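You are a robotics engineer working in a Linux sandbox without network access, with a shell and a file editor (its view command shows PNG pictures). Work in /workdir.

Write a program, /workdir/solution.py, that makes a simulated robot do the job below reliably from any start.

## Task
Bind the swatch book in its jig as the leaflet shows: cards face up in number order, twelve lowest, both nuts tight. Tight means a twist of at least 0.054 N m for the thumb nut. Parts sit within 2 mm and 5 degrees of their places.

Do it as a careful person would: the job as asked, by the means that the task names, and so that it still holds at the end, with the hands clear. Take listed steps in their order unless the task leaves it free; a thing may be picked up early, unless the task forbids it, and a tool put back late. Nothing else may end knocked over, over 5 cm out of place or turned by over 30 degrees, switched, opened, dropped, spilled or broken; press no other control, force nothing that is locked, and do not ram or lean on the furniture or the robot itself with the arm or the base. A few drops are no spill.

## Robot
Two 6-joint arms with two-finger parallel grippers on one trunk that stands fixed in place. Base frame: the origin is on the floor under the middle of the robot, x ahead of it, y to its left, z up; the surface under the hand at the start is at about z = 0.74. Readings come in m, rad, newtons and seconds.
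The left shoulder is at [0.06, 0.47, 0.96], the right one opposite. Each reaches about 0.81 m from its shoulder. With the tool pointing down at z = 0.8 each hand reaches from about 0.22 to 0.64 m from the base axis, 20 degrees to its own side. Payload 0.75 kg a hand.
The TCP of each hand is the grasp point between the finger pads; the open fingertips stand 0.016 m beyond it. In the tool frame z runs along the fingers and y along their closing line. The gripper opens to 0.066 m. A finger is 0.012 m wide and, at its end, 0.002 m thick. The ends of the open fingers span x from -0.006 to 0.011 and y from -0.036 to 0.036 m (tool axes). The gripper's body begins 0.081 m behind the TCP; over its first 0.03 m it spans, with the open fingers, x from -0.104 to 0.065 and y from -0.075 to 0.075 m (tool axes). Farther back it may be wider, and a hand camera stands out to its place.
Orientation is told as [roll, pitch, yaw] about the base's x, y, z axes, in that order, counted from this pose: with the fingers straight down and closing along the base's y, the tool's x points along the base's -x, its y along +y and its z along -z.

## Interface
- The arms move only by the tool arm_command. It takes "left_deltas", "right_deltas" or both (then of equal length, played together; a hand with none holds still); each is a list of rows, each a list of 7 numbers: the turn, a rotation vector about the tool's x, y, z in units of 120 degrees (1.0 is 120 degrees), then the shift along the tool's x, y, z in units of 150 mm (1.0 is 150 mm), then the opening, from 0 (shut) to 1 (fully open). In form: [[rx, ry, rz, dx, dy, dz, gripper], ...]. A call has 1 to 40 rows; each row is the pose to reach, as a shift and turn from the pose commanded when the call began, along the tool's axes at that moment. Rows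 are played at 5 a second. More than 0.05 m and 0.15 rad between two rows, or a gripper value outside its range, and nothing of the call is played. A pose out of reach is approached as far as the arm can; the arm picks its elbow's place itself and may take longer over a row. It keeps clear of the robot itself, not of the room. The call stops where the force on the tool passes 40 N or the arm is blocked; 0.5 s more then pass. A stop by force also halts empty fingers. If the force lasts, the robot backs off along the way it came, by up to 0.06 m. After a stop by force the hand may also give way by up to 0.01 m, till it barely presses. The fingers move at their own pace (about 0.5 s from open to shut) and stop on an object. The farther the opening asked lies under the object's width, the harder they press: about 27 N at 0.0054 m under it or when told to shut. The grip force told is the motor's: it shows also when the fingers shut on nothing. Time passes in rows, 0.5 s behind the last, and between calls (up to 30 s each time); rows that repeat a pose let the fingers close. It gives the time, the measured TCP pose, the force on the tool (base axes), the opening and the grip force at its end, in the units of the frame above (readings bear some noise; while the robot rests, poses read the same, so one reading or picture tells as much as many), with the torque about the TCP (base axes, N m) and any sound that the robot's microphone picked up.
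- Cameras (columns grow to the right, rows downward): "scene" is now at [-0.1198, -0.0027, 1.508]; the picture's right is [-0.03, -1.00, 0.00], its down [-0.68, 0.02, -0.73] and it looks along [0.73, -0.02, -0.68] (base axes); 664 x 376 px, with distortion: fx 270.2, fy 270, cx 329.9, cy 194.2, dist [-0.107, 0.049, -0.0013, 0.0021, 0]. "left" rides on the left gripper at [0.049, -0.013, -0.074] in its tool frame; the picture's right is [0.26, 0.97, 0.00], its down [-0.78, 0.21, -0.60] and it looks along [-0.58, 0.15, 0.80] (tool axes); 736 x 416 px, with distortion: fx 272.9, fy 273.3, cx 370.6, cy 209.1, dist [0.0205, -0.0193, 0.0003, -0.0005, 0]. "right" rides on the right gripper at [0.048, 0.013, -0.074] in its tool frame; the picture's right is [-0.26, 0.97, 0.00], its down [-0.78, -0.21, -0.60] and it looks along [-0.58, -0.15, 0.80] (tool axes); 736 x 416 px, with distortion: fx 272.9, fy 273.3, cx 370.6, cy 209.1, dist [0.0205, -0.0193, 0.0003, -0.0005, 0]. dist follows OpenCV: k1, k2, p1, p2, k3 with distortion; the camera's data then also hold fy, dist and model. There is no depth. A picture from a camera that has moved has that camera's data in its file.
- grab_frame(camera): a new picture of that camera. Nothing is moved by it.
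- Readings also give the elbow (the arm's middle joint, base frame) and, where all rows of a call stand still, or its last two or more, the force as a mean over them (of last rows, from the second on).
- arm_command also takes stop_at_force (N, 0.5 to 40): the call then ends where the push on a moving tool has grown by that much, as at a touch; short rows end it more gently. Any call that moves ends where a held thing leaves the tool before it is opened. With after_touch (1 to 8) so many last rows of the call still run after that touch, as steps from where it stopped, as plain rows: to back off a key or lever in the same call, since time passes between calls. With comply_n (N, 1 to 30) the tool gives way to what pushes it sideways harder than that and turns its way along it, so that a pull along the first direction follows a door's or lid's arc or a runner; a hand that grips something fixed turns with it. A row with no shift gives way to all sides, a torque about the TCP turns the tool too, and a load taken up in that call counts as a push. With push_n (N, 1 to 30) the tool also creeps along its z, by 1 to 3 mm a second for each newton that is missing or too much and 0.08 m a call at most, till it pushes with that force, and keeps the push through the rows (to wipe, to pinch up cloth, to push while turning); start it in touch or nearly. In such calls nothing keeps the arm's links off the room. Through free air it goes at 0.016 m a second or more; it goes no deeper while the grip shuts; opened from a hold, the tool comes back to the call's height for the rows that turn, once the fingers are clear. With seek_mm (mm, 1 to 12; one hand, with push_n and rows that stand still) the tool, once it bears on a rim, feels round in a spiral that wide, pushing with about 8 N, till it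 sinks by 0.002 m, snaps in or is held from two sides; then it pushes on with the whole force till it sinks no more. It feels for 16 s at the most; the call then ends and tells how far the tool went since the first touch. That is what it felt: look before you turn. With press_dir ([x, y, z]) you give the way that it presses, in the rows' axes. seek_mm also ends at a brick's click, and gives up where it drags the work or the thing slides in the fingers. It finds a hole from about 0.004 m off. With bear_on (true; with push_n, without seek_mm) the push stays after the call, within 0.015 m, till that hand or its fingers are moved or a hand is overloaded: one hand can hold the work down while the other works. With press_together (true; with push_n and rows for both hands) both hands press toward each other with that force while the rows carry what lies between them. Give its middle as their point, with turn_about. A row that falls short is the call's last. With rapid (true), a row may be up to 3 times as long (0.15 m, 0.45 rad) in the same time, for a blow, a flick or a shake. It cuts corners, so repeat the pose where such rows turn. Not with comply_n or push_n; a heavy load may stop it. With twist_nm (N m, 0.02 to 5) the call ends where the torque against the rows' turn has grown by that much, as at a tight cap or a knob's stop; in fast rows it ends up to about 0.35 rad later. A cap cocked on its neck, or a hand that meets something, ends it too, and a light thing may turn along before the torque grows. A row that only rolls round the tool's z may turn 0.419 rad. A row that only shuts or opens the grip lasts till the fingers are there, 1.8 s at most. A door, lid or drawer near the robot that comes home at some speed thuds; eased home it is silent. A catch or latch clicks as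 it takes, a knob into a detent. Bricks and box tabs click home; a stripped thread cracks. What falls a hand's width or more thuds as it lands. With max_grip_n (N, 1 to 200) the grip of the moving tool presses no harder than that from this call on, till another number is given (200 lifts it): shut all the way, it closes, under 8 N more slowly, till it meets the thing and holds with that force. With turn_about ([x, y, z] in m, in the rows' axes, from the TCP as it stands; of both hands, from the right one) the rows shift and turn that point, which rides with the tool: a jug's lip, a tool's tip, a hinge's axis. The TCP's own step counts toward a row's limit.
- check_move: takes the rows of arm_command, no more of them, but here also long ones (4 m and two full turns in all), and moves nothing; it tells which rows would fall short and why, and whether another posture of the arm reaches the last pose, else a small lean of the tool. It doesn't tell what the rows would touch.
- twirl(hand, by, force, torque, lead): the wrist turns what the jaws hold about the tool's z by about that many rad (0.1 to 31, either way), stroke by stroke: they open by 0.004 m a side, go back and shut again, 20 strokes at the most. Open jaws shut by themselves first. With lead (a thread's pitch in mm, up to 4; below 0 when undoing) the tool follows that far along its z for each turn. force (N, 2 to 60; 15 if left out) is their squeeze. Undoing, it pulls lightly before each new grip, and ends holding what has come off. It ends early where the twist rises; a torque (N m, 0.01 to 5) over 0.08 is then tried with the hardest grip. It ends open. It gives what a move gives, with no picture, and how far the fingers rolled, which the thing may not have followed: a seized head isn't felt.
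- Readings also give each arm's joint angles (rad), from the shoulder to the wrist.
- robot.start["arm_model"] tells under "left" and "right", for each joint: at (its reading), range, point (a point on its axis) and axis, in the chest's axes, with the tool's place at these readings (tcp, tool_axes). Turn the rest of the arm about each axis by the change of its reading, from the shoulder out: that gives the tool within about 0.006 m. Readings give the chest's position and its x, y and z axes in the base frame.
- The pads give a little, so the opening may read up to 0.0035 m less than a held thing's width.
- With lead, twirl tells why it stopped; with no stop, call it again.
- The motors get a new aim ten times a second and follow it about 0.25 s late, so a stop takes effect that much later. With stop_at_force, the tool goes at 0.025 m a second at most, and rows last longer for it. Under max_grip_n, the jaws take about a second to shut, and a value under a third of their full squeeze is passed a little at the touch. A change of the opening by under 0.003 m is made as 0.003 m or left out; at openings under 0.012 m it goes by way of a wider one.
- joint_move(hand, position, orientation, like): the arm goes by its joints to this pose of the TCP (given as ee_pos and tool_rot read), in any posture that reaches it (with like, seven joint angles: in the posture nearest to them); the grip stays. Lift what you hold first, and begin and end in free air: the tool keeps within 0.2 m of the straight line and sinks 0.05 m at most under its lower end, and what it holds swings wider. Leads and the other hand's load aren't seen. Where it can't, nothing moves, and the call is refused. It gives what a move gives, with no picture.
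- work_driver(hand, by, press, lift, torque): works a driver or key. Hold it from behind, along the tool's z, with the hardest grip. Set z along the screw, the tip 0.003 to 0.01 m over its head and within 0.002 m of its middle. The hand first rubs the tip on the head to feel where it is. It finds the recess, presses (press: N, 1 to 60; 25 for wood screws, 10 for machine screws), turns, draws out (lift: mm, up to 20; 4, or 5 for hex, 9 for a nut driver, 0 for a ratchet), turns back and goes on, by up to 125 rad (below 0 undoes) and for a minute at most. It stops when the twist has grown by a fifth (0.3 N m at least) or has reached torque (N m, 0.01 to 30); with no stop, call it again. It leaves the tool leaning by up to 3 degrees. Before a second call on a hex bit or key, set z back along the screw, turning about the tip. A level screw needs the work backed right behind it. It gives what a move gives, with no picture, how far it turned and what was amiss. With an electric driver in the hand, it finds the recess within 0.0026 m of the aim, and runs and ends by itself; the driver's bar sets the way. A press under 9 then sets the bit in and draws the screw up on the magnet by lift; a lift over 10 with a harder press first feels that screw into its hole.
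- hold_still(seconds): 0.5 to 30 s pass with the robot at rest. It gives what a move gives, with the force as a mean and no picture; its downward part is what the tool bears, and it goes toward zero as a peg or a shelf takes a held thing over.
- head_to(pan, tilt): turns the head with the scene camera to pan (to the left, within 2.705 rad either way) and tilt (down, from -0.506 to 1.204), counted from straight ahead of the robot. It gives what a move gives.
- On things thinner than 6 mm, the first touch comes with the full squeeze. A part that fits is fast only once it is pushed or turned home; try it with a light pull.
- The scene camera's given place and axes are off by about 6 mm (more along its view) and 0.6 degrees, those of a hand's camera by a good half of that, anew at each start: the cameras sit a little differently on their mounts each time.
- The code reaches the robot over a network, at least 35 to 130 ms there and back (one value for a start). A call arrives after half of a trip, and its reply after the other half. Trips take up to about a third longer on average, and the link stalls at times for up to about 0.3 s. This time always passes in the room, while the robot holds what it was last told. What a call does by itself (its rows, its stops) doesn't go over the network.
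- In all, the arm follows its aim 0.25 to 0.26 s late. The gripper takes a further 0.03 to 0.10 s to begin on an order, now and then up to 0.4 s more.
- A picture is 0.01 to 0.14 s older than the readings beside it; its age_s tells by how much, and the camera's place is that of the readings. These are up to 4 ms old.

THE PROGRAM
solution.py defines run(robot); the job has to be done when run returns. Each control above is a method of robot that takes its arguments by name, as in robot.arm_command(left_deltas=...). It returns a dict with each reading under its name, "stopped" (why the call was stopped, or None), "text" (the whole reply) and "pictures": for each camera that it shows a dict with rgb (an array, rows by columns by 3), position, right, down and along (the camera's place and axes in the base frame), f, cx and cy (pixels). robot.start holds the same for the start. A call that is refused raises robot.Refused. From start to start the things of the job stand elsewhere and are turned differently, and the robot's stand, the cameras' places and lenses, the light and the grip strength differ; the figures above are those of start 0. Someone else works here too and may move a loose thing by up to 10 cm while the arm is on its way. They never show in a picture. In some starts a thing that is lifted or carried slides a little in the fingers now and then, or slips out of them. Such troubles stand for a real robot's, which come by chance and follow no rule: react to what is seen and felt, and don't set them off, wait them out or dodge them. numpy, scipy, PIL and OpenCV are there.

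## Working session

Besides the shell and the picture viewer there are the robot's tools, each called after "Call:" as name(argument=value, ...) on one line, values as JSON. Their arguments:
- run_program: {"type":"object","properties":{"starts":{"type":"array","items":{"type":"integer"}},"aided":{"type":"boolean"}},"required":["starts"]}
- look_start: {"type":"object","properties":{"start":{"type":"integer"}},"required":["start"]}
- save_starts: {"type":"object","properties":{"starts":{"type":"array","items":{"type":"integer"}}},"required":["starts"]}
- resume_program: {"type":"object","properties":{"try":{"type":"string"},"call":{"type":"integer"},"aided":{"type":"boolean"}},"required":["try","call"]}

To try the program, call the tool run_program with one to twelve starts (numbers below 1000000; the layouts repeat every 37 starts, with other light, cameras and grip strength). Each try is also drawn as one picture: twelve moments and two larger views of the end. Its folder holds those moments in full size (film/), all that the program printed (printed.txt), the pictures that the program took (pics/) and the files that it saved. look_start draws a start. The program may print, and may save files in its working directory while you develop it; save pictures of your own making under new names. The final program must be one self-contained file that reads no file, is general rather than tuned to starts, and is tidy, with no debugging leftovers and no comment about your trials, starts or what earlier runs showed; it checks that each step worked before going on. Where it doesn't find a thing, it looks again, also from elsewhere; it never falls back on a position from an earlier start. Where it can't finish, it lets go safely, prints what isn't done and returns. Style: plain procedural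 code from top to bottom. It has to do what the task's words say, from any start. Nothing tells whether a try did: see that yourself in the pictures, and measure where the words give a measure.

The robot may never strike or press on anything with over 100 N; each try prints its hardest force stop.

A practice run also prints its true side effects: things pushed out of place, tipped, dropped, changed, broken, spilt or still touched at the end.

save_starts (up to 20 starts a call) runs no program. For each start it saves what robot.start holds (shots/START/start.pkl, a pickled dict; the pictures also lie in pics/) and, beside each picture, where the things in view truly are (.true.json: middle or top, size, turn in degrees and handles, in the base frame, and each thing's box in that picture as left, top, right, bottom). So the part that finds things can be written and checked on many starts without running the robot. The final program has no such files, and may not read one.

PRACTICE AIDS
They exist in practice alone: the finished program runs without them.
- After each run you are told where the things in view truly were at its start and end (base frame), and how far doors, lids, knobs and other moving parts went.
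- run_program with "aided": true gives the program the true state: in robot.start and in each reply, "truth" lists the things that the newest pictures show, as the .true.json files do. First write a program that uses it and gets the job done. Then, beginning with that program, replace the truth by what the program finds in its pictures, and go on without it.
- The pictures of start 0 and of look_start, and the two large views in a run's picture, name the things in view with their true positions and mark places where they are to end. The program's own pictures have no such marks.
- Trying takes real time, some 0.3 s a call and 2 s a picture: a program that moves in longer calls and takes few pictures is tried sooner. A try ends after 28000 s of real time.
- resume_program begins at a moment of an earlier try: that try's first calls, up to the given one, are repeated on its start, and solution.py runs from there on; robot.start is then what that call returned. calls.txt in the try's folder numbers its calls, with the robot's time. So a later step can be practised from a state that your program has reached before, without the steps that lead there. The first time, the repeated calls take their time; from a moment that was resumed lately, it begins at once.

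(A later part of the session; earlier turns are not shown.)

```bash
cd /workdir; cat src/c_vision.py src/d_shapes.py
```

```text
# ---------------------------------------------------------------- pictures

CONTRAST = 0.04                                 # a channel's change per pixel that counts as a clear edge

# One finger in the tool frame, y counted from its inner face: three straight edges and the corners of its hull.
FINGER_EDGES = np.array([[[8.9, 3.5, 13.1], [14.3, 14.2, -12.8]], [[0.0, -0.1, 15.4], [6.0, -0.1, 15.4]],
                         [[-17.4, 4.3, -30.0], [-2.9, 0.3, 10.5]]]) * MM
FINGER_HULLS = [np.array([[8.3, 2.3, 16], [8.3, 0, 16], [-1, 0, 16], [22, 31, -53], [-27, 0, -62], [22, 0, -53]]) * MM,
                np.array([[25, 0, -45], [30, 0, -53], [26, 28, -45], [31, 28, -53], [0, 36, -75], [-27, 0, -62],
                          [5, 0, -80]]) * MM]


def make_view(picture, T):
    rgb = picture["rgb"].astype(np.float32)
    return Record(lens=picture, T=T, rgb=rgb, free=np.ones(rgb.shape[:2], np.uint8), channels={})


def hand_view(arm):
    """A picture from the hand's camera, with the fingers masked out."""
    view = make_view(arm.robot.grab_frame(camera=arm.side)["pictures"][arm.side], arm.T @ arm.mount)
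    view.arm, view.q, view.tool, view.opening = arm, arm.q, arm.T, arm.opening
    for hull, side in itertools.product(FINGER_HULLS, (1, -1)):
        mask_out(view, apply(arm.T, (hull + (0, arm.opening / 2, 0)) * (1, side, 1)), 4)
    return view


def project(view, points):
    """Pixels of points in the base frame."""
    p = (points - view.T[:3, 3]) @ view.T[:3, :3]
    x, y = (p[..., k] / np.maximum(p[..., 2], 1e-3) for k in (0, 1))
    lens = view.lens
    k1, k2, p1, p2, k3 = lens["dist"]
    r = np.minimum(x * x + y * y, 3.0)
    radial = 1 + r * (k1 + r * (k2 + r * k3))
    xc, yc = np.clip(x, -2, 2), np.clip(y, -2, 2)
    u = lens["cx"] + lens["f"] * (x * radial + 2 * p1 * xc * yc + p2 * (r + 2 * xc * xc))
    v = lens["cy"] + lens["fy"] * (y * radial + 2 * p2 * xc * yc + p1 * (r + 2 * yc * yc))
    return np.clip(np.stack([u, v], -1), -2e4, 2e4)


def sample(image, pixels):
    """Values of an image at a two-dimensional array of pixels; zero outside it."""
    return cv2.remap(image, pixels.astype(np.float32), None, cv2.INTER_LINEAR)


def mask_out(view, corners, margin):
    """Mark the convex body with these corners as hiding what is behind it."""
    points = np.concatenate([a + np.linspace(0, 1, 8)[:, None] * (b - a) for a, b in itertools.combinations(corners, 2)])
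    points = points[(points - view.T[:3, 3]) @ view.T[:3, 2] > 5 * MM]
    if len(points):
        hull = cv2.convexHull(project(view, points).round().astype(np.int32))
        cv2.fillConvexPoly(view.free, hull, 0)
        cv2.polylines(view.free, [hull], True, 0, 2 * margin)


def channel(view, name):
    """The picture in colour, or as one number a pixel in which a material stands out as high."""
    if name not in view.channels:
        smooth = cv2.GaussianBlur(view.rgb, (0, 0), 0.7) / 255
        r, g, b = cv2.split(smooth)
        view.channels[name] = {"colour": lambda: smooth,
                               "white": lambda: np.minimum(np.minimum(r, g), b),
                               "dark": lambda: 1 - np.maximum(np.maximum(r, g), b),
                               "navy": lambda: 1.5 * (b - r) / (b + r + 0.12),
                               "only navy": lambda: np.clip(channel(view, "navy"), 0.15, 0.45),
                               "red": lambda: 2.5 * (r - g) / (r + g + 0.12),
                               "brass": lambda: (g - b) / (g + b + 0.12)}[name]()
    return view.channels[name]


def unhidden(view, pixels):
    return sample(view.free.astype(np.float32), pixels) > 0.99


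def patch(view, name, T, box):
    """A channel's values over a rectangle of a part's face, as far as that is in sight."""
    x, y = np.meshgrid(np.linspace(*box[:2], 24), np.linspace(*box[2:], 12))
    pixels = project(view, apply(T, np.stack([x, y, 0 * x], -1)))
    return sample(channel(view, name), pixels)[unhidden(view, pixels)]


# ---------------------------------------------------------------- finding a shape in a picture

def find_pattern(view, shape, name, centre, span):
    """Match a shape's pattern in a channel as seen from above, on the level of a centre and within span of it.

    Gives the poses that match, the best first.
    """
    grid, yaws = shape.grid, shape.yaws
    half = int(shape.radius / grid) + 1
    xs, ys = (centre[k] + grid * np.arange(-int(span / grid) - half, int(span / grid) + half + 1) for k in (0, 1))
    pixels = project(view, np.stack(np.broadcast_arrays(xs[:, None], ys[None], centre[2]), -1))
    seen = unhidden(view, pixels).astype(np.float32)
    image = sample(channel(view, name), pixels) * seen
    u, v = np.mgrid[-half:half + 1, -half:half + 1] * grid
    scores = []
    for yaw in yaws:
        value, weight = shape.pattern(u * np.cos(yaw) + v * np.sin(yaw), v * np.cos(yaw) - u * np.sin(yaw))
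        n, a, aa, b, bb, ab = (cv2.matchTemplate(i, (weight * k).astype(np.float32), cv2.TM_CCORR) for i, k in (
            (seen, 1), (image, 1), (image * image, 1), (seen, value), (seen, value * value), (image, value)))
        n = np.maximum(n, 1.0)
        spread = (aa - a * a / n + n * CONTRAST ** 2) * (bb - b * b / n + n * 0.003)
        scores.append((ab - a * b / n) / np.sqrt(np.maximum(spread, 1e-9)) * np.minimum(1, n / weight.sum() / 0.5))
    best, which = np.max(scores, 0), np.argmax(scores, 0)
    size = 2 * (half // 3) + 1
    peaks = np.argwhere((best == cv2.dilate(best, np.ones((size, size)))) & (best > 0.3))
    return [level_pose(xs[i + half], ys[j + half], centre[2], yaws[which[i, j]])
            for i, j in sorted(peaks, key=lambda peak: -best[tuple(peak)])]


def line_edge(a, b, spacing=3 * MM):
    """Points and directions along an edge.  Seen from the camera, the higher values lie to an edge's left."""
    a, b = np.asarray(a, float), np.asarray(b, float)
    count = max(2, int(norm(b - a) / spacing))
    return np.hstack([a + (np.arange(count)[:, None] + 0.5) / count * (b - a), np.tile(unit(b - a), (count, 1))])


def ring_edge(centre, radius, count):
    angle = np.linspace(0, 2 * np.pi, count, endpoint=False)[:, None]
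    out = np.hstack([np.cos(angle), np.sin(angle), 0 * angle])
    return np.hstack([centre + radius * out, np.cross(UP, out)])


def cylinder_edges(top, radius, height, eye, count):
    """The outline of an upright cylinder as seen from an eye."""
    ring, down = ring_edge(top, radius, count), UP * height
    near = ((ring[:, :2] - top[:2]) * (eye[:2] - ring[:, :2])).sum(1) > 0
    ring[near, :3] -= down
    spacing = 2 * np.pi * radius / count * norm(eye - top) / max(norm((eye - top)[:2]), 1 * MM)
    side = radius * unit(np.cross(UP, eye - top))
    if spacing > height / 2:
        return ring
    return np.vstack([ring, line_edge(top - side, top - side - down, spacing),
                      line_edge(top + side - down, top + side, spacing)])


def box_edges(x0, x1, y0, y1, z=0.0, eye=None, depth=0.0, spacing=3 * MM):
    """The rim of a rectangle; with an eye, the outline of the box of that depth under it."""
    corners = np.array([[x1, y0, z], [x1, y1, z], [x0, y1, z], [x0, y0, z]])
    edges = []
    for a, b in zip(corners, np.roll(corners, -1, 0)):
        near = eye is not None and np.cross(b - a, UP) @ (eye - a) > 0
        edges.append(line_edge(a - UP * depth * near, b - UP * depth * near, spacing))
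    return np.vstack(edges)


def flipped(edges):
    return edges * (1, 1, 1, -1, -1, -1)


def measure_edges(view, name, edges, T, radius):
    """Look for edges in a channel, within a radius of where pose T has them.

    Gives, for the points in sight, their places in the shape, their pixels as found, their normals and strengths.
    """
    at = project(view, apply(T, edges[:, :3]))
    along = unit(project(view, apply(T, edges[:, :3] + 0.1 * MM * edges[:, 3:])) - at)
    normal = np.stack([along[:, 1], -along[:, 0]], 1)
    offsets = np.arange(-radius - 1, radius + 1.01, 0.5)
    pixels = at[:, None] + normal[:, None] * offsets[:, None]
    free, profile = unhidden(view, pixels), sample(channel(view, name), pixels)
    slope = profile[:, 2:] - profile[:, :-2]
    slope = (norm(slope, axis=2) if name == "colour" else slope) * (free[:, 2:] & free[:, :-2]) / CONTRAST
    nearness = 1 - 0.6 * (offsets[2:-2] / radius) ** 2
    crest = (slope[:, 1:-1] >= slope[:, :-2]) & (slope[:, 1:-1] >= slope[:, 2:])
    k = (np.tanh(slope[:, 1:-1] / 3) * crest * nearness).argmax(1) + 1
    low, peak, high = (slope[np.arange(len(k)), k + d] for d in (-1, 0, 1))
    offset = offsets[k + 1] + np.clip(0.25 * (low - high) / np.minimum(low - 2 * peak + high, -1e-6), -0.5, 0.5)
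    middle = len(offsets) // 2
    seen = free[:, middle - 3:middle + 4].all(1)
    return Record(view=view, points=edges[seen, :3], pixels=(at + normal * offset[:, None])[seen], normals=normal[seen],
                  strength=(peak * crest[np.arange(len(k)), k - 1])[seen], count=len(edges))


def fit_edges(views, shape, guess, doubt, close=False, axes=np.eye(3)):
    """The pose that lays the shape's edges on those in the views.  doubt is the guess's standard error along and about the axes.

    The result also tells what share of the edges is in sight, what share of those was found, and the fit's information.
    Of three kinds of edges one may be missing.  Close by, edges are sought farther off and any kind may be out of sight.
    """
    T, kinds = guess, len(shape.channels)
    swell = np.zeros(kinds)                     # by how many pixels each channel's high areas spread
    frame = block_diag(axes, axes, np.eye(kinds))
    prior = frame @ np.diag(np.r_[doubt, [0.4] * kinds] ** -2.0) @ frame.T
    for radius in (14, 9, 5, 3, 2, 2) if close else (8, 5, 3, 2, 2):
        found = [measure_edges(view, name, edges, T, radius) for view in views
                 for name, edges in zip(shape.channels, shape.edges(apply(inv(T), view.T[:3, 3])))]
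        strength = np.concatenate([f.strength for f in found])
        kind = np.eye(kinds)[np.concatenate([np.full(len(f.points), k % kinds) for k, f in enumerate(found)])]
        if len(strength) < 6:
            return Record(T=guess, seen=0.0, support=0.0, information=prior[:6, :6])

        def misses(T):
            return kind @ swell + np.concatenate([((project(f.view, apply(T, f.points)) - f.pixels) * f.normals).sum(1)
                                                  for f in found])

        miss = misses(T)
        J = np.column_stack([(misses(nudged(T, step)) - miss) / 1e-5 for step in 1e-5 * np.eye(6)] + [kind])
        for scale in (radius / 2, radius / 3, radius / 4):
            weight = np.clip(strength, 0, 1) ** 2 / (1 + (miss / scale) ** 2) ** 2 / (2 * scale) ** 2
            information = J.T @ (J * weight[:, None])
            step = -np.linalg.solve(information + prior, J.T @ (weight * miss) + prior @ np.r_[difference(T, guess), swell])
            T, swell = nudged(T, step), swell + step[6:]
            miss = misses(T)
    good = (np.abs(miss) < 1.0 + 0.4 * (close or len(views) > 1)) & (strength > 0.5)
    support = np.sort((good @ kind + 1 + 3 * close) / (kind.sum(0) + 2 + 2 * close))[kinds // 3]
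    return Record(T=T, seen=len(good) / sum(f.count for f in found), support=(support + good.mean()) / 2 if close else support,
                  information=inv(inv(information + prior)[:6, :6]) - prior[:6, :6])


# ---------------------------------------------------------------- the things of the job

LENGTH, WIDTH, THICK = 130 * MM, 56 * MM, 3 * MM                # of cards and covers
HOLES = np.array([[54, 18, 0], [54, -18, 0]]) * MM
HOLE_RADIUS = 3.25 * MM
POST_HEIGHT, POST_RADIUS = 50 * MM, 2.5 * MM
BAR_THICK, NUT_HEIGHT, NUT_RADIUS = 4 * MM, 10 * MM, 7.5 * MM
JIG_BASE, JIG_BED, JIG_WALLS = 18 * MM, 10 * MM, 16 * MM        # the base's height, and heights over the base
BOARD_TOP, RAIL_TOP = TABLE + 6 * MM, TABLE + 14 * MM
ON_RAILS = RAIL_TOP + THICK

# Rectangles in a part's frame: x from, x to, y from, y to.
PLATE = np.array([-LENGTH, LENGTH, -WIDTH, WIDTH]) / 2
SWATCH = np.array([-37, 39, -23.2, 12.8]) * MM
COVER_PICTURE = np.array([-56.5, 0, -20.4, 20.4]) * MM
BAR_PLATE = np.array([-9, 9, -28, 28]) * MM
JIG_PLATE = np.array([-85, 85, -60, 60]) * MM
JIG_STRIPE = np.array([76, 81, -34, 34]) * MM


def inside(x, y, box, margin=0.0):
    return (x > box[0] - margin) & (x < box[1] + margin) & (y > box[2] - margin) & (y < box[3] + margin)


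def hole_edges(holes):
    return np.vstack([ring_edge(hole, HOLE_RADIUS, 16) for hole in holes])


def nut_edges(eye):
    return [cylinder_edges(-UP * 0.3 * MM, NUT_RADIUS, NUT_HEIGHT - 0.6 * MM, eye, 32),
            ring_edge(np.zeros(3), NUT_RADIUS - 0.2 * MM, 32), ring_edge(np.zeros(3), POST_RADIUS + 0.1 * MM, 16)]


def lying_nut_edges(eye):
    """The outline of a lying nut's round side; its faces mirror the room and hardly show."""
    angles = np.arctan2(eye[2] + NUT_RADIUS, eye[1]) + np.linspace(-80, 80, 9) * DEG
    arc = (NUT_RADIUS - 0.3 * MM) * np.stack([0 * angles, np.cos(angles), np.sin(angles)], 1) - UP * NUT_RADIUS
    corners = np.vstack([arc + (4.5 * MM, 0, 0), arc[::-1] - (4.5 * MM, 0, 0)])
    return [np.vstack([line_edge(a, b, 1 * MM) for a, b in zip(corners, np.roll(corners, -1, 0))])]


def post_edges(eye, posts=HOLES, stack=0.0):
    """The outline of the back cover's posts above a stack of that height."""
    height = POST_HEIGHT - 0.5 * MM
    return np.vstack([cylinder_edges(post + UP * height, POST_RADIUS, height - stack, eye, 12) for post in posts])


def stripe_edges(eye):
    """The outline of the jig's red stripe, as far as the wall beside it leaves it in sight."""
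    edges = box_edges(*JIG_STRIPE, spacing=2 * MM)
    at_wall_top = edges[:, 0] + (eye[0] - edges[:, 0]) * JIG_WALLS / max(eye[2], 2 * JIG_WALLS)
    return edges[(at_wall_top > 73 * MM) | (np.arange(len(edges)) == 0)]


def card_pattern(x, y):
    ink = inside(x, y, SWATCH) * np.interp(x, SWATCH[:2] * (1, -0.4), (0.3, 0.7))
    ink += 0.25 * inside(x, y, np.array([-61, -44, -14, 9]) * MM)
    return 0.4 + 0.6 * inside(x, y, PLATE) - ink, inside(x, y, PLATE, 7 * MM)


def bar_pattern(x, y):
    return inside(x, y, BAR_PLATE) * 1.0, inside(x, y, BAR_PLATE, 4 * MM) & (np.hypot(x, abs(y) - 18 * MM) > 4 * MM)


def nut_pattern(x, y):
    r = np.hypot(x, y)
    return (r < NUT_RADIUS) * np.where(r < 3 * MM, 0.6, 1.0), r < NUT_RADIUS + 6 * MM


def finger_shape(opening):
    edges = np.vstack([line_edge(b, a, 2 * MM) for a, b in FINGER_EDGES + (0, opening / 2, 0)])
    return Record(channels=["dark"], edges=lambda eye: [np.vstack([edges, flipped(edges) * (1, -1, 1, 1, -1, 1)])])


def posts_shape(posts, stack):
    return Record(channels=["colour"], edges=lambda eye: [post_edges(eye, posts, stack)])


def barred_posts_shape(posts, stack):
    """The bar on the posts, in the back cover's frame.  Brass hardly shows on brass, so its holes stand for them."""
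    def rims(eye):
        rings = [(post, ring_edge(post + UP * stack, HOLE_RADIUS, 40)) for post in posts]
        return np.vstack([ring[unit(ring[:, :2] - post[:2]) @ unit((eye - post)[:2]) > -0.35] for post, ring in rings])

    outline = box_edges(*BAR_PLATE + HOLES[0, 0] * np.array([1, 1, 0, 0]), z=stack)
    return Record(channels=["colour", "dark"], edges=lambda eye: [outline, rims(eye)])


def brass_share(view, T, box):
    """How much of a rectangle looks like brass, be it yellow or agleam."""
    brass, dark = patch(view, "brass", T, box), patch(view, "dark", T, box)
    return ((brass > 0.25) | ((dark < 0.2) & (brass > -0.02))).sum() / max(len(brass), 1)


def lone_brass(view, T):
    """How much a lying nut's place looks like brass with none beside it."""
    middle = T @ pose(-UP * NUT_RADIUS)
    beside = [brass_share(view, middle, rectangle(14 * np.cos(yaw), 14 * np.sin(yaw), 5, 5)) for yaw in ALL_ROUND[::3]]
    return brass_share(view, middle, rectangle(0, 0, 7, 9)) * min(1.0, 1.15 - 1.5 * np.mean(beside))


def navy_share(view, T, box):
    navy = patch(view, "navy", T, box)
    return (navy > 0.15).sum() / max(len(navy), 1)


def corners_of(shape):
    return np.array([(x, y, z) for x in shape.box[:2] for y in shape.box[2:] for z in (0, -shape.thick)])


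def rectangle(x, y, length, width):
    return np.array([x - length / 2, x + length / 2, y - width / 2, y + width / 2]) * MM


def grip(x, y, yaw, width, depths, cost=0.0, firm=True, inset=0, room=10):
    """Where the fingers go on a part, the camera's side, and how deep under its face they may go, the best first.

    Only a firm grip serves to put the part into the book.  The tips go on by the inset; room is how much wider they open.
    """
    return Record(at=np.array([x, y, 0.0]) * MM, yaw=yaw * DEG, width=width * MM, depths=np.array(depths) * MM, cost=cost,
                  firm=firm, inset=inset * MM, opening=min((width + room) * MM, FULL_OPENING))


def turns(*yaws, pitches=(0,), depth=0.0):
    """Turns by some yaws and pitches about a point at a depth under a part's face."""
    return [level_pose(0, 0, -depth, yaw * DEG) @ pose(R=turn((0, pitch * DEG, 0))) @ pose(UP * depth)
            for yaw in yaws for pitch in pitches]


# A shape is found by its pattern (values, and where they count) in some channels, on a grid and at some yaws.  It is
# fitted by one set of edges for each of its channels, and known by its stuff.  Its tops are rectangles at some heights.
# A part is lined up by its marks, and may be put down after any of its turns.
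ALL_ROUND = np.arange(0, 360, 15) * DEG
PLATE_GRIPS = [grip(x, 0, 0, 56, (6, 4.5, 3), abs(x - 25) / 40) for x in (25, 10, -5, -25)]
CARD = Record(
    pattern=card_pattern, found_in=["white"], radius=80 * MM, grid=4 * MM, yaws=ALL_ROUND, channels=["white"],
    edges=lambda eye: [np.vstack([box_edges(*PLATE), flipped(hole_edges(HOLES)),
                                  flipped(box_edges(*SWATCH, spacing=5 * MM))])],
    stuff=lambda view, T: 1.0, tops=[(0, PLATE)], box=PLATE, thick=THICK, marks=HOLES, turns=turns(0),
    grips=PLATE_GRIPS, force=10)
FRONT = Record(
    pattern=lambda x, y: (1.0 * inside(x, y, PLATE) - inside(x, y, COVER_PICTURE), inside(x, y, PLATE, 7 * MM)),
    found_in=["only navy", "navy"], radius=80 * MM, grid=4 * MM, yaws=ALL_ROUND, channels=["navy", "white"],
    edges=lambda eye: [box_edges(*PLATE, eye=eye, depth=THICK), box_edges(*COVER_PICTURE)],
    stuff=lambda view, T: navy_share(view, T, rectangle(32, 0, 56, 50)), tops=[(0, PLATE)], box=PLATE,
    thick=THICK, marks=HOLES, turns=turns(0), grips=PLATE_GRIPS, force=10)
BACK = Record(
    pattern=lambda x, y: (1.0 * inside(x, y, PLATE), inside(x, y, PLATE, 10 * MM)),
    found_in=["only navy", "navy"], radius=84 * MM, grid=4 * MM, yaws=ALL_ROUND[:12], channels=["navy", "colour"],
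    edges=lambda eye: [box_edges(*PLATE, eye=eye, depth=THICK), post_edges(eye)],
    stuff=lambda view, T: navy_share(view, T, 0.9 * PLATE) ** 2,
    tops=[(0, PLATE)] + [(z * MM, rectangle(54, y, 5, 5)) for y in (18, -18) for z in (20, 35, 50)],
    box=PLATE, thick=THICK, marks=np.array([(x, y, 0) for x in PLATE[:2] for y in PLATE[2:]]), turns=turns(0),
    grips=[grip(54, 0, yaw, 41, (-28, -36), 0, yaw == 0, 12, 22) for yaw in (0, 180)]
    + [grip(54, y, yaw, 5, (-30, -38), 1.5, False, 12, 18) for y in (18, -18) for yaw in range(0, 360, 30)]
    + [grip(x, 0, yaw, 56, (6, 4.5, 3), 5 - x / 20, False) for x in (20, 5, -10, -25) for yaw in (0, 180)], force=20)
BAR = Record(
    pattern=bar_pattern, found_in=["brass", "dark"], radius=35 * MM, grid=2 * MM, yaws=ALL_ROUND[:12],
    channels=["colour", "colour"],
    edges=lambda eye: [box_edges(*BAR_PLATE, eye=eye, depth=BAR_THICK, spacing=2 * MM), hole_edges(HOLES * (0, 1, 0))],
    stuff=lambda view, T: brass_share(view, T, 0.85 * BAR_PLATE), tops=[(0, BAR_PLATE)], box=BAR_PLATE, thick=BAR_THICK,
    marks=HOLES * (0, 1, 0), turns=turns(0, 180),
    grips=[grip(0, y, yaw, 18, (5, 4), abs(y) / 8, room=14) for y in (0, 10, -10, 20, -20) for yaw in (90, 270)], force=20)
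NUT = Record(
    pattern=nut_pattern, found_in=["brass", "dark", "white"], radius=14 * MM, grid=1 * MM, yaws=[0.0],
    channels=["colour"] * 3, edges=nut_edges, stuff=lambda view, T: brass_share(view, T, rectangle(0, 0, 10, 10)),
    tops=[(0, rectangle(0, 0, a, b)) for a, b in ((14, 6), (11, 11), (6, 14))], box=rectangle(0, 0, 14, 14),
    thick=NUT_HEIGHT, marks=np.zeros((1, 3)), turns=turns(*range(0, 360, 45)),
    grips=[grip(0, 0, yaw, 14, (7.5, 6, 4.5), room=14) for yaw in range(0, 360, 20)], force=15)
LYING_NUT = Record(                             # it is put down so steeply that it tips onto its face
    radius=14 * MM, channels=["colour"], edges=lying_nut_edges, tops=[(0, rectangle(0, 0, 10, 12))],
    stuff=lone_brass, box=rectangle(0, 0, 10, 14), thick=2 * NUT_RADIUS,
    turns=turns(*range(0, 360, 45), pitches=(65, -65), depth=NUT_RADIUS),
    grips=[grip(0, 0, yaw, 14, (12.5,), room=14) for yaw in (0, 180)] + [grip(0, 0, yaw, 10, (10,), 3) for yaw in (90, 270)],
    force=15)
JIG = Record(
    pattern=lambda x, y: (0.4 * inside(x, y, JIG_PLATE) + inside(x, y, JIG_STRIPE), inside(x, y, JIG_PLATE, 12 * MM)),
    found_in=["red"], radius=120 * MM, grid=4 * MM, yaws=np.arange(0, 360, 10) * DEG, channels=["red", "red"],
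    edges=lambda eye: [box_edges(*JIG_PLATE, eye=eye, depth=JIG_BASE), stripe_edges(eye)],
    stuff=lambda view, T: 1.0, box=JIG_PLATE, thick=JIG_BASE,
    tops=[(0, JIG_PLATE), (JIG_BED, rectangle(0, 0, 130, 48))] + [(JIG_WALLS, rectangle(x, 0, 5, 68)) for x in (69.5, -69.5)]
    + [(JIG_WALLS, rectangle(x, y, 14, 4)) for x in (60, -60) for y in (32, -32)],
    grips=[grip(x, 0, yaw, 48, (-1.5,), abs(x) / 30, room=18) for x in (0, 20, -20, 35, -35) for yaw in (0, 180)], force=200)
BOOK_GRIPS = [grip(25, 0, yaw, 56, (42,)) for yaw in (0, 180)]      # on the front cover, down to the back cover
JIG_PUSHES = [grip(0, 72, 90, 60, (10,), room=0)]   # both fingers in front of the jig
SLOTS = np.array([150, 82]) * MM                # from card to card on a board
RAILS = [(x + side * 45, y) for x in (75, -75) for y in (123, 41, -41, -123) for side in (1, -1)]
SHORT_RAILS = [(x, y) for x, y in RAILS if y < 100] + [(53, 123), (97, 123)]     # of the board with the covers
LEAFLET = Record(tops=[(z * MM, rectangle(0, -z / 4 - 50, 340, 100)) for z in (40, 80, 120, 160, 240)], radius=0.25)


def board_shape(rails):
    box = rectangle(0, 0, 300, 322)
    return Record(tops=[(0, box)] + [(RAIL_TOP - BOARD_TOP, rectangle(x, y, 8, 44)) for x, y in rails], box=box, radius=0.23,
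                  grips=[grip(x, y, yaw, 8, (-2,), abs(x) / 30, room=18) for x, y in rails for yaw in (90, 270)], force=200)
```

```bash
cd /workdir; cat src/e_survey.py src/f_find.py
```

```text
# ---------------------------------------------------------------- survey: the cards' places and the arms' errors

# The swatch of cards 1 to 12 as the leaflet shows it, as a share of the card's white.
SWATCH_COLOURS = np.array([[1.0, 1.0, 0.39], [0.92, 0.73, 0.29], [1.0, 0.57, 0.29], [0.97, 0.26, 0.28],
                           [1.0, 0.66, 0.79], [0.62, 0.34, 0.78], [0.22, 0.32, 0.83], [0.31, 0.86, 0.88],
                           [0.37, 0.67, 0.29], [0.63, 0.35, 0.25], [0.76, 0.78, 0.83], [0.3, 0.29, 0.31]])
ERROR_SIZES = np.r_[[6 * MM] * 3, [0.6 * DEG] * 3, [1.5 * DEG] * 6, [4 * MM] * 3, [0.25 * DEG] * 3]


def view_pose(arm, point, yaw, distance, lean=(0, 0, 0)):
    """A pose from which the hand's camera sees a point clear of the fingers."""
    R = turn(lean) @ turn(UP * yaw) @ FINGERS_DOWN
    return leant_into_reach(arm, pose(point - R @ (0.049 - 0.36 * distance, 0, distance - 0.074), R), np.asarray(point))


def swatch_colour(view, T):
    """A card's swatch as a share of its white; None if too little of it is in sight."""
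    swatch, face = patch(view, "colour", T, np.array([-12, 36, -20, 10]) * MM), patch(view, "colour", T, rectangle(15, 0, 70, 53))
    return np.median(swatch, 0) / np.percentile(face, 85, axis=0) if len(swatch) > 100 else None


def colour_miss(colour, swatch):
    """How far a colour is from a swatch, whatever the exposure has done to its depth."""
    return norm(colour - swatch ** np.linspace(0.9, 2.6, 18)[:, None], axis=1).min()


def sighting(view, fit, floor, **more):
    """A fitted pose in the camera's frame, with the matrix that turns a miss in its own axes into standard errors."""
    axes = np.kron(np.eye(2), fit.T[:3, :3])
    spread = axes.T @ inv(fit.information + np.eye(6)) @ axes + np.diag(np.repeat(floor, 3) ** 2)
    return Record(T=inv(view.T) @ fit.T, scale=np.linalg.cholesky(inv(spread)).T, **more)


def sight_fingers(arm):
    view = make_view(hand_view(arm).lens, arm.nominal_mount)
    fits = [fit_edges([view], finger_shape(arm.opening), pose(np.array(shift) * MM), [4 * MM] * 3 + [0.25 * DEG] * 3, True)
            for shift in ((0, 0, 0), (4, 0, 2), (-4, 0, -2), (0, 4, 0), (0, -4, 0))]
    fit = max(fits, key=lambda fit: fit.support)
    if fit.support < 0.6:
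        raise Trouble(f"the {arm.side} camera does not show its fingers")
    arm.fingers, arm.sightings = sighting(view, fit, (0.05 * MM, 0.1 * DEG)), []
    set_errors(arm, np.r_[np.zeros(12), difference(inv(arm.fingers.T), arm.nominal_mount)])


def sight_cards(view, cards):
    """Add the cards in a view to the arm's sightings, and those not seen before to the list of cards."""
    for guess in find_pattern(view, CARD, "white", (*view.T[:2, 3], ON_RAILS), 0.4)[:18]:
        fit = fit_edges([view], CARD, guess, [10 * MM] * 3 + [5 * DEG] * 3)
        colour, ray = swatch_colour(view, fit.T), view.T[:3, 3] - fit.T[:3, 3]
        if fit.support < 0.8 or fit.seen < 0.6 or colour is None or norm(ray) > 0.5 or unit(ray)[2] < 0.5:
            continue
        costs = [norm(card.T[:2, 3] - fit.T[:2, 3]) / 0.1 + norm(card.colours[0] - colour) / 0.5 for card in cards]
        if min(costs, default=1) >= 1:
            cards.append(Record(T=level_pose(*fit.T[:2, 3], ON_RAILS, yaw_of(fit.T)), colours=[]))
            costs.append(0)
        cards[np.argmin(costs)].colours.append(colour)
        view.arm.sightings.append(sighting(view, fit, (0.2 * MM, 0.1 * DEG), q=tuple(view.q), card=np.argmin(costs)))


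def calibrate(arms, cards):
    """Find the arms' errors and the cards' places that explain all sightings.  Gives the typical misfit."""
    def miss(seen, T):
        D = inv(seen.T) @ T
        error = seen.scale @ np.r_[D[:3, 3], cv2.Rodrigues(D[:3, :3])[0][:, 0]]
        return error / (1 + error @ error / 30) ** 0.25

    def misses(unknowns):
        result = []
        for card, (x, y, yaw) in zip(cards, unknowns[18 * len(arms):].reshape(-1, 3)):
            card.T = level_pose(x, y, ON_RAILS, yaw)
        for arm, errors in zip(arms, unknowns[:18 * len(arms)].reshape(-1, 18)):
            set_errors(arm, errors)
            cameras = {q: inv(true_pose(arm, q) @ arm.mount) for q in {seen.q for seen in arm.sightings}}
            result += [errors / ERROR_SIZES, miss(arm.fingers, inv(arm.mount))]
            result += [miss(seen, cameras[seen.q] @ cards[seen.card].T) for seen in arm.sightings]
        return np.concatenate(result)

    first = np.concatenate([arm.errors for arm in arms] + [(*card.T[:2, 3], yaw_of(card.T)) for card in cards])
    misfit = misses(least_squares(misses, first, x_scale=0.01, ftol=1e-3, max_nfev=12).x)
    for arm in arms:
        take_reading(arm, arm.reply)
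    return np.sqrt(np.mean(misfit ** 2))


def survey(arms):
    """Look at the cards from many postures.  Gives their poses by number and leaves the arms calibrated."""
    cards = []
    for arm in arms:
        park(arm)
        sight_fingers(arm)
    for arm in arms:
        side = np.sign(arm.shoulder[1])
        for x, y in ((0.38, 0.3), (0.28, 0.2), (0.46, 0.15)):
            move(arm, view_pose(arm, (x, side * y, ON_RAILS), np.pi, 0.32))
            sight_cards(hand_view(arm), cards)
            calibrate(arms, cards)
        if not cards:
            raise Trouble("no cards are in sight")
        places = np.array([card.T[:3, 3] for card in cards])
        middle = places[np.argsort(-side * places[:, 1])[:4]].mean(0)
        for x, y, yaw, distance, lean in ((-.04, -.12, 90, .22, (0, 0)), (.02, -.06, 90, .17, (20, 0)),
                                          (-.06, .0, 90, .16, (-20, 10)), (.0, .0, 135, .25, (0, -25)),
                                          (-.06, .0, 180, .15, (0, 15)), (.0, -.04, 235, .2, (15, -10)),
                                          (-.04, -.08, 270, .17, (-15, 0))):
            move(arm, view_pose(arm, middle + (x, side * y, 0), yaw * DEG, distance, np.r_[lean, 0] * DEG))
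            sight_cards(hand_view(arm), cards)
        if calibrate(arms, cards) > 2.0:
            raise Trouble(f"the {arm.side} arm's pictures do not agree with its readings")
        park(arm)
    colours = np.array([np.median(card.colours, 0) for card in cards])
    found, numbers = linear_sum_assignment(norm(colours[:, None] - SWATCH_COLOURS, axis=2))
    return {number + 1: cards[k].T for k, number in zip(found, numbers)}


# ---------------------------------------------------------------- finding the things

LEVEL = np.r_[[8 * MM] * 2, 0.7 * MM, [0.4 * DEG] * 2, 6 * DEG]     # doubts of a pose whose height is known,
LOOSE = np.r_[[8 * MM] * 3, [10 * DEG] * 2, 6 * DEG]                # of one that is guessed from a pattern
NEAR = np.r_[[3 * MM] * 2, 1.5 * MM, [2 * DEG] * 2, 3 * DEG]        # and of one that was measured before
FOUND, SURE = 0.71, 0.84                                            # scores from which a fit is believed


def make_thing(name, shape, number=None):
    return Record(name=name, shape=shape, T=None, number=number, placed=False)


def colour_fits(job, card, colour):
    """Is this the swatch of that card rather than that of another one which is still to be bound?"""
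    misses = {other.number: colour_miss(colour, SWATCH_COLOURS[other.number - 1])
              for other in job.things if other.number and (not other.placed or other.number - card.number in (0, 1))}
    return misses[card.number] < min(0.45, min(misses.values()) + 0.1)


def is_taken(job, thing, place):
    """Would a nut at this place be the other nut, or a hole of the bar?"""
    return any(other is not thing and other.T is not None and norm(other.T[2, 3] - place[2]) < 0.03 - 0.02 * other.placed
               and inside(*apply(inv(other.T), place)[:2], other.shape.box, 3 * MM)
               for other in job.nuts + [job.bar] * (not job.bar.placed))


def is_on_picture(job, place):
    """The flowers on the front cover can pass for a nut."""
    return job.front.T is not None and inside(*apply(inv(job.front.T), place)[:2], COVER_PICTURE, 3 * MM)


def gap_under(job, thing, shape, T):
    """Points of a thing's underside, and how far they would be above the ground at a pose."""
    points = 0.8 * footprint(shape, shape.radius / 14) - UP * shape.thick
    return points, apply(T, points)[:, 2] - ground(job, apply(T, points), without=[thing, job.back])


def likelihood(job, thing, shape, T):
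    """A factor that favours poses in which a thing lies flat and borne, and makes up for a lying nut's faint outline."""
    points, gap = gap_under(job, thing, shape, T)
    if T[2, 3] < TABLE - 8 * MM or (thing in job.nuts and is_taken(job, thing, T[:3, 3])):
        return 0.0
    if np.median(gap) < -2.5 * MM or (thing in job.nuts and is_on_picture(job, T[:3, 3])):
        return 0.8
    borne = points[np.abs(gap) < 1.8 * MM, :2]
    if len(borne) and tilt_of(T) < 2.5 * DEG and np.all(borne.min(0) * borne.max(0) <= 0):
        return 1.06 if shape is LYING_NUT else 1.0
    on_post = job.back.placed and norm(apply(inv(job.back.T), T[:3, 3])[:2] - HOLES[:, :2], axis=1).min() < 4 * MM
    return 0.85 if thing in job.nuts and not on_post else 0.94


def fit_thing(job, views, thing, guess, doubt, close=False, shape=None):
    """Fit a thing to the views from a guess, and give the fit a score between 0 and 1."""
    holder, shape = next((arm for arm in job.arms if arm.held is thing), None), shape or thing.shape
    if thing in job.nuts and tilt_of(guess) < 5 * DEG:
        doubt = np.r_[doubt[:3], np.minimum(doubt[3:5], 0.7 * DEG), 20 * DEG if shape is LYING_NUT else 0.1 * DEG]
    fit = fit_edges(views, shape, guess, doubt, close, holder.T[:3, :3] if holder else np.eye(3))
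    stuff, enough = max(shape.stuff(view, fit.T) for view in views), 0.15 if holder else 0.25 if close else 0.45
    fit.shape, fit.score = shape, fit.support * min(1.0, fit.seen / enough) * min(1.0, stuff / 0.75)
    if fit.score > 0.3 and not holder and thing is not job.jig:
        colour = swatch_colour(views[-1], fit.T) if thing.number else None
        fit.score *= colour is None or colour_fits(job, thing, colour)
        fit.score *= 1.0 if thing.placed else likelihood(job, thing, shape, fit.T)
    return fit


def fit_both_ways(job, views, thing, shape, guess):
    """Fits from a guess as it is, and from where its line of sight has the thing lying flat."""
    flat, ray = level_pose(*guess[:3, 3], yaw_of(guess)), guess[:3, 3] - views[-1].T[:3, 3]
    if thing is job.jig or thing.placed:
        return [fit_thing(job, views, thing, shifted(flat, *ray * (height_of(job, thing) - flat[2, 3]) / ray[2]), LEVEL)]
    for _ in range(2):
        flat = shifted(flat, *-ray * np.percentile(gap_under(job, thing, shape, flat)[1], 8) / ray[2])
    return [fit_thing(job, views, thing, T, doubt, shape=shape) for T, doubt in ((guess, LOOSE), (flat, LEVEL))]


def height_of(job, thing):
    return TABLE + JIG_BASE if thing is job.jig else thing.T[2, 3]


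def accept(thing, fit):
    """Take a fit as a thing's pose; what is in the book stays level and at its height."""
    thing.T, thing.shape = level_pose(*fit.T[:2, 3], thing.T[2, 3], yaw_of(fit.T)) if thing.placed else fit.T, fit.shape


def ranked(fits):
    return sorted(fits, key=lambda fit: -fit.score)


def look_for(job, view, thing, centre, span):
    """The fits of a thing in a view within span of a centre, the best first."""
    shape, known = NUT if thing in job.nuts else thing.shape, thing is job.jig or thing.placed
    areas = [((*centre[:2], height_of(job, thing) if known else TABLE + 11 * MM), span)]
    if not known and job.jig.T is not None and norm(job.jig.T[:2, 3] - centre[:2]) < span + 0.08:
        levels = [job.back.T[2, 3] + z + shape.thick for z in (stack_height(job), POST_HEIGHT)] if job.back.placed else []
        areas += [((*job.jig.T[:2, 3], z), 0.08) for z in levels + [TABLE + 30 * MM]]
    guesses = [guess @ level_pose(0, 0, 0, yaw) for area in areas for name in shape.found_in
               for guess in find_pattern(view, shape, name, *area)[:8 if thing.number else 4]
               for yaw in (0, np.pi)[:1 + (shape is BACK)]]
    guesses = sorted((guess for guess in guesses if shape.stuff(view, guess) > 0.15), key=lambda guess: -shape.stuff(view, guess))
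    fits = ranked(fit for guess in guesses for fit in fit_both_ways(job, [view], thing, shape, guess))
    if not known and not any(fit.score > SURE for fit in fits):
        tilts = [pose(R=turn(np.array(way) * 16 * DEG)) for way in ((1, 0, 0), (-1, 0, 0), (0, 1, 0), (0, -1, 0))]
        starts = guesses[:2] + [fit.T for fit in fits[:2]]
        fits += [fit_thing(job, [view], thing, T @ tilt, LOOSE, shape=shape) for T in starts for tilt in tilts]
        if shape is NUT and span < 0.05 and not any(fit.score > FOUND for fit in fits):
            fits += [fit for T in starts for yaw in ALL_ROUND[:12:2]
                     for fit in fit_both_ways(job, [view], thing, LYING_NUT, level_pose(*T[:3, 3], yaw))]
    return ranked(fits)


def view_of(job, arm, thing):
    """A picture from a hand's camera, without the posts and the bar where they stand in front of a thing."""
    view = hand_view(arm)
    if job.back.placed and thing.shape in (CARD, FRONT, BAR):
        for hole in HOLES:
            mask_out(view, apply(job.back.T, [hole + (x * 4 * MM, y * 4 * MM, z) for x in (1, -1) for y in (1, -1)
                                              for z in (stack_height(job), POST_HEIGHT)]), 2)
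    if job.bar.placed and thing is job.front:
        mask_out(view, apply(job.bar.T, corners_of(BAR)), 3)
    return view


def sight(job, view, thing):
    """Measure a thing anew at or near the place where it is believed to be, and tell if it is there."""
    fits = [fit_thing(job, [view], thing, thing.T, NEAR if thing.shape.box is PLATE and not thing.placed else LEVEL, True)]
    if fits[0].score < SURE:
        fits[0].score += 0.03
        fits = ranked(fits + look_for(job, view, thing, thing.T[:3, 3], 0.03))
    if fits[0].score > FOUND:
        accept(thing, fits[0])
    return fits[0].score > FOUND


def nearer_arm(job, point):
    return min(job.arms, key=lambda arm: norm(arm.shoulder - point))


def close_look(job, thing, point, span, least=FOUND):
    """Look for a thing near a point from two sides.  Gives the score if it was found with at least that, or else zero."""
    arm, views, fits = nearer_arm(job, point), [], []
    distance = 0.13 + 0.75 * min(thing.shape.radius, 0.1) + 0.8 * max(0.0, span - 0.04)
    for swing in (-30 * DEG, 35 * DEG):
        travel(job, arm, view_pose(arm, point, facing_yaw(arm, point) + swing, distance))
        views.append(view_of(job, arm, thing))
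        fits = ranked(fits + look_for(job, views[-1], thing, point, span)[:3])
        if fits and fits[0].score > 0.6:
            point = fits[0].T[:3, 3]
    joint = [fit for single in fits[:5] for fit in fit_both_ways(job, views, thing, single.shape, single.T)]
    if thing.T is not None and not least > FOUND:
        joint.append(fit_thing(job, views, thing, thing.T, LEVEL, True))
    for fit in ranked(joint) + [fit for fit in fits if fit.score > SURE]:
        if fit.score > least:
            accept(thing, fit)
            return fit.score
    return 0.0


def search(job, things, near):
    """Look over the table, beginning near a point, until all of the things are found."""
    if not things:
        return
    scores = {thing: FOUND for thing in things}
    spots = [np.array([x, y, TABLE]) for x in (0.28, 0.42, 0.56, 0.68) for y in np.arange(-0.55, 0.56, 0.22)]
    spots = sorted((spot for spot in spots if ground(job, spot[None], 0.03) < FREE_AIR), key=lambda spot: norm(spot - near))
    for swing in (0, 60 * DEG):
        for spot in spots:
            arm = nearer_arm(job, spot)
            travel(job, arm, view_pose(arm, spot, facing_yaw(arm, spot) + swing, 0.25))
            view = view_of(job, arm, things[0])
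            for thing in [thing for thing in things if scores[thing] < SURE]:
                for fit in look_for(job, view, thing, spot, 0.2)[:1]:
                    if fit.score > 0.5:
                        scores[thing] = close_look(job, thing, fit.T[:3, 3], 0.03, scores[thing]) or scores[thing]
            if min(scores.values()) >= SURE:
                return
        if min(scores.values()) > FOUND:
            return
    raise Trouble("not found: " + ", ".join(thing.name for thing in things if scores[thing] == FOUND))


def locate(job, thing):
    """Find a thing again that is not where it was."""
    point = np.r_[thing.T[:2, 3], np.clip(thing.T[2, 3], TABLE, ground(job, thing.T[None, :3, 3], 0.02, [thing])[0] + 0.02)]
    if not (close_look(job, thing, point, 0.04) or close_look(job, thing, point, 0.15)):
        search(job, [thing], point)


def move_along(things, before, after):
    """Shift and turn things over the table as one of them has gone from one pose to another."""
    slide = level_pose(*after[:2, 3], 0, yaw_of(after)) @ inv(level_pose(*before[:2, 3], 0, yaw_of(before)))
    for thing in things:
        thing.T = slide @ thing.T


def book_of(job):
    return [job.jig] + [part for part in job.parts if part.placed]


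def locate_book(job):
    """Find the jig again, by the uppermost sheet in it if there is one."""
    top = [thing for thing in book_of(job) if thing.shape not in (BAR, NUT)][-1]
    before = top.T
    if close_look(job, top, before[:3, 3], 0.04) or close_look(job, top, before[:3, 3], 0.15):
        after, top.T = top.T, before
        move_along(book_of(job), before, after)
```

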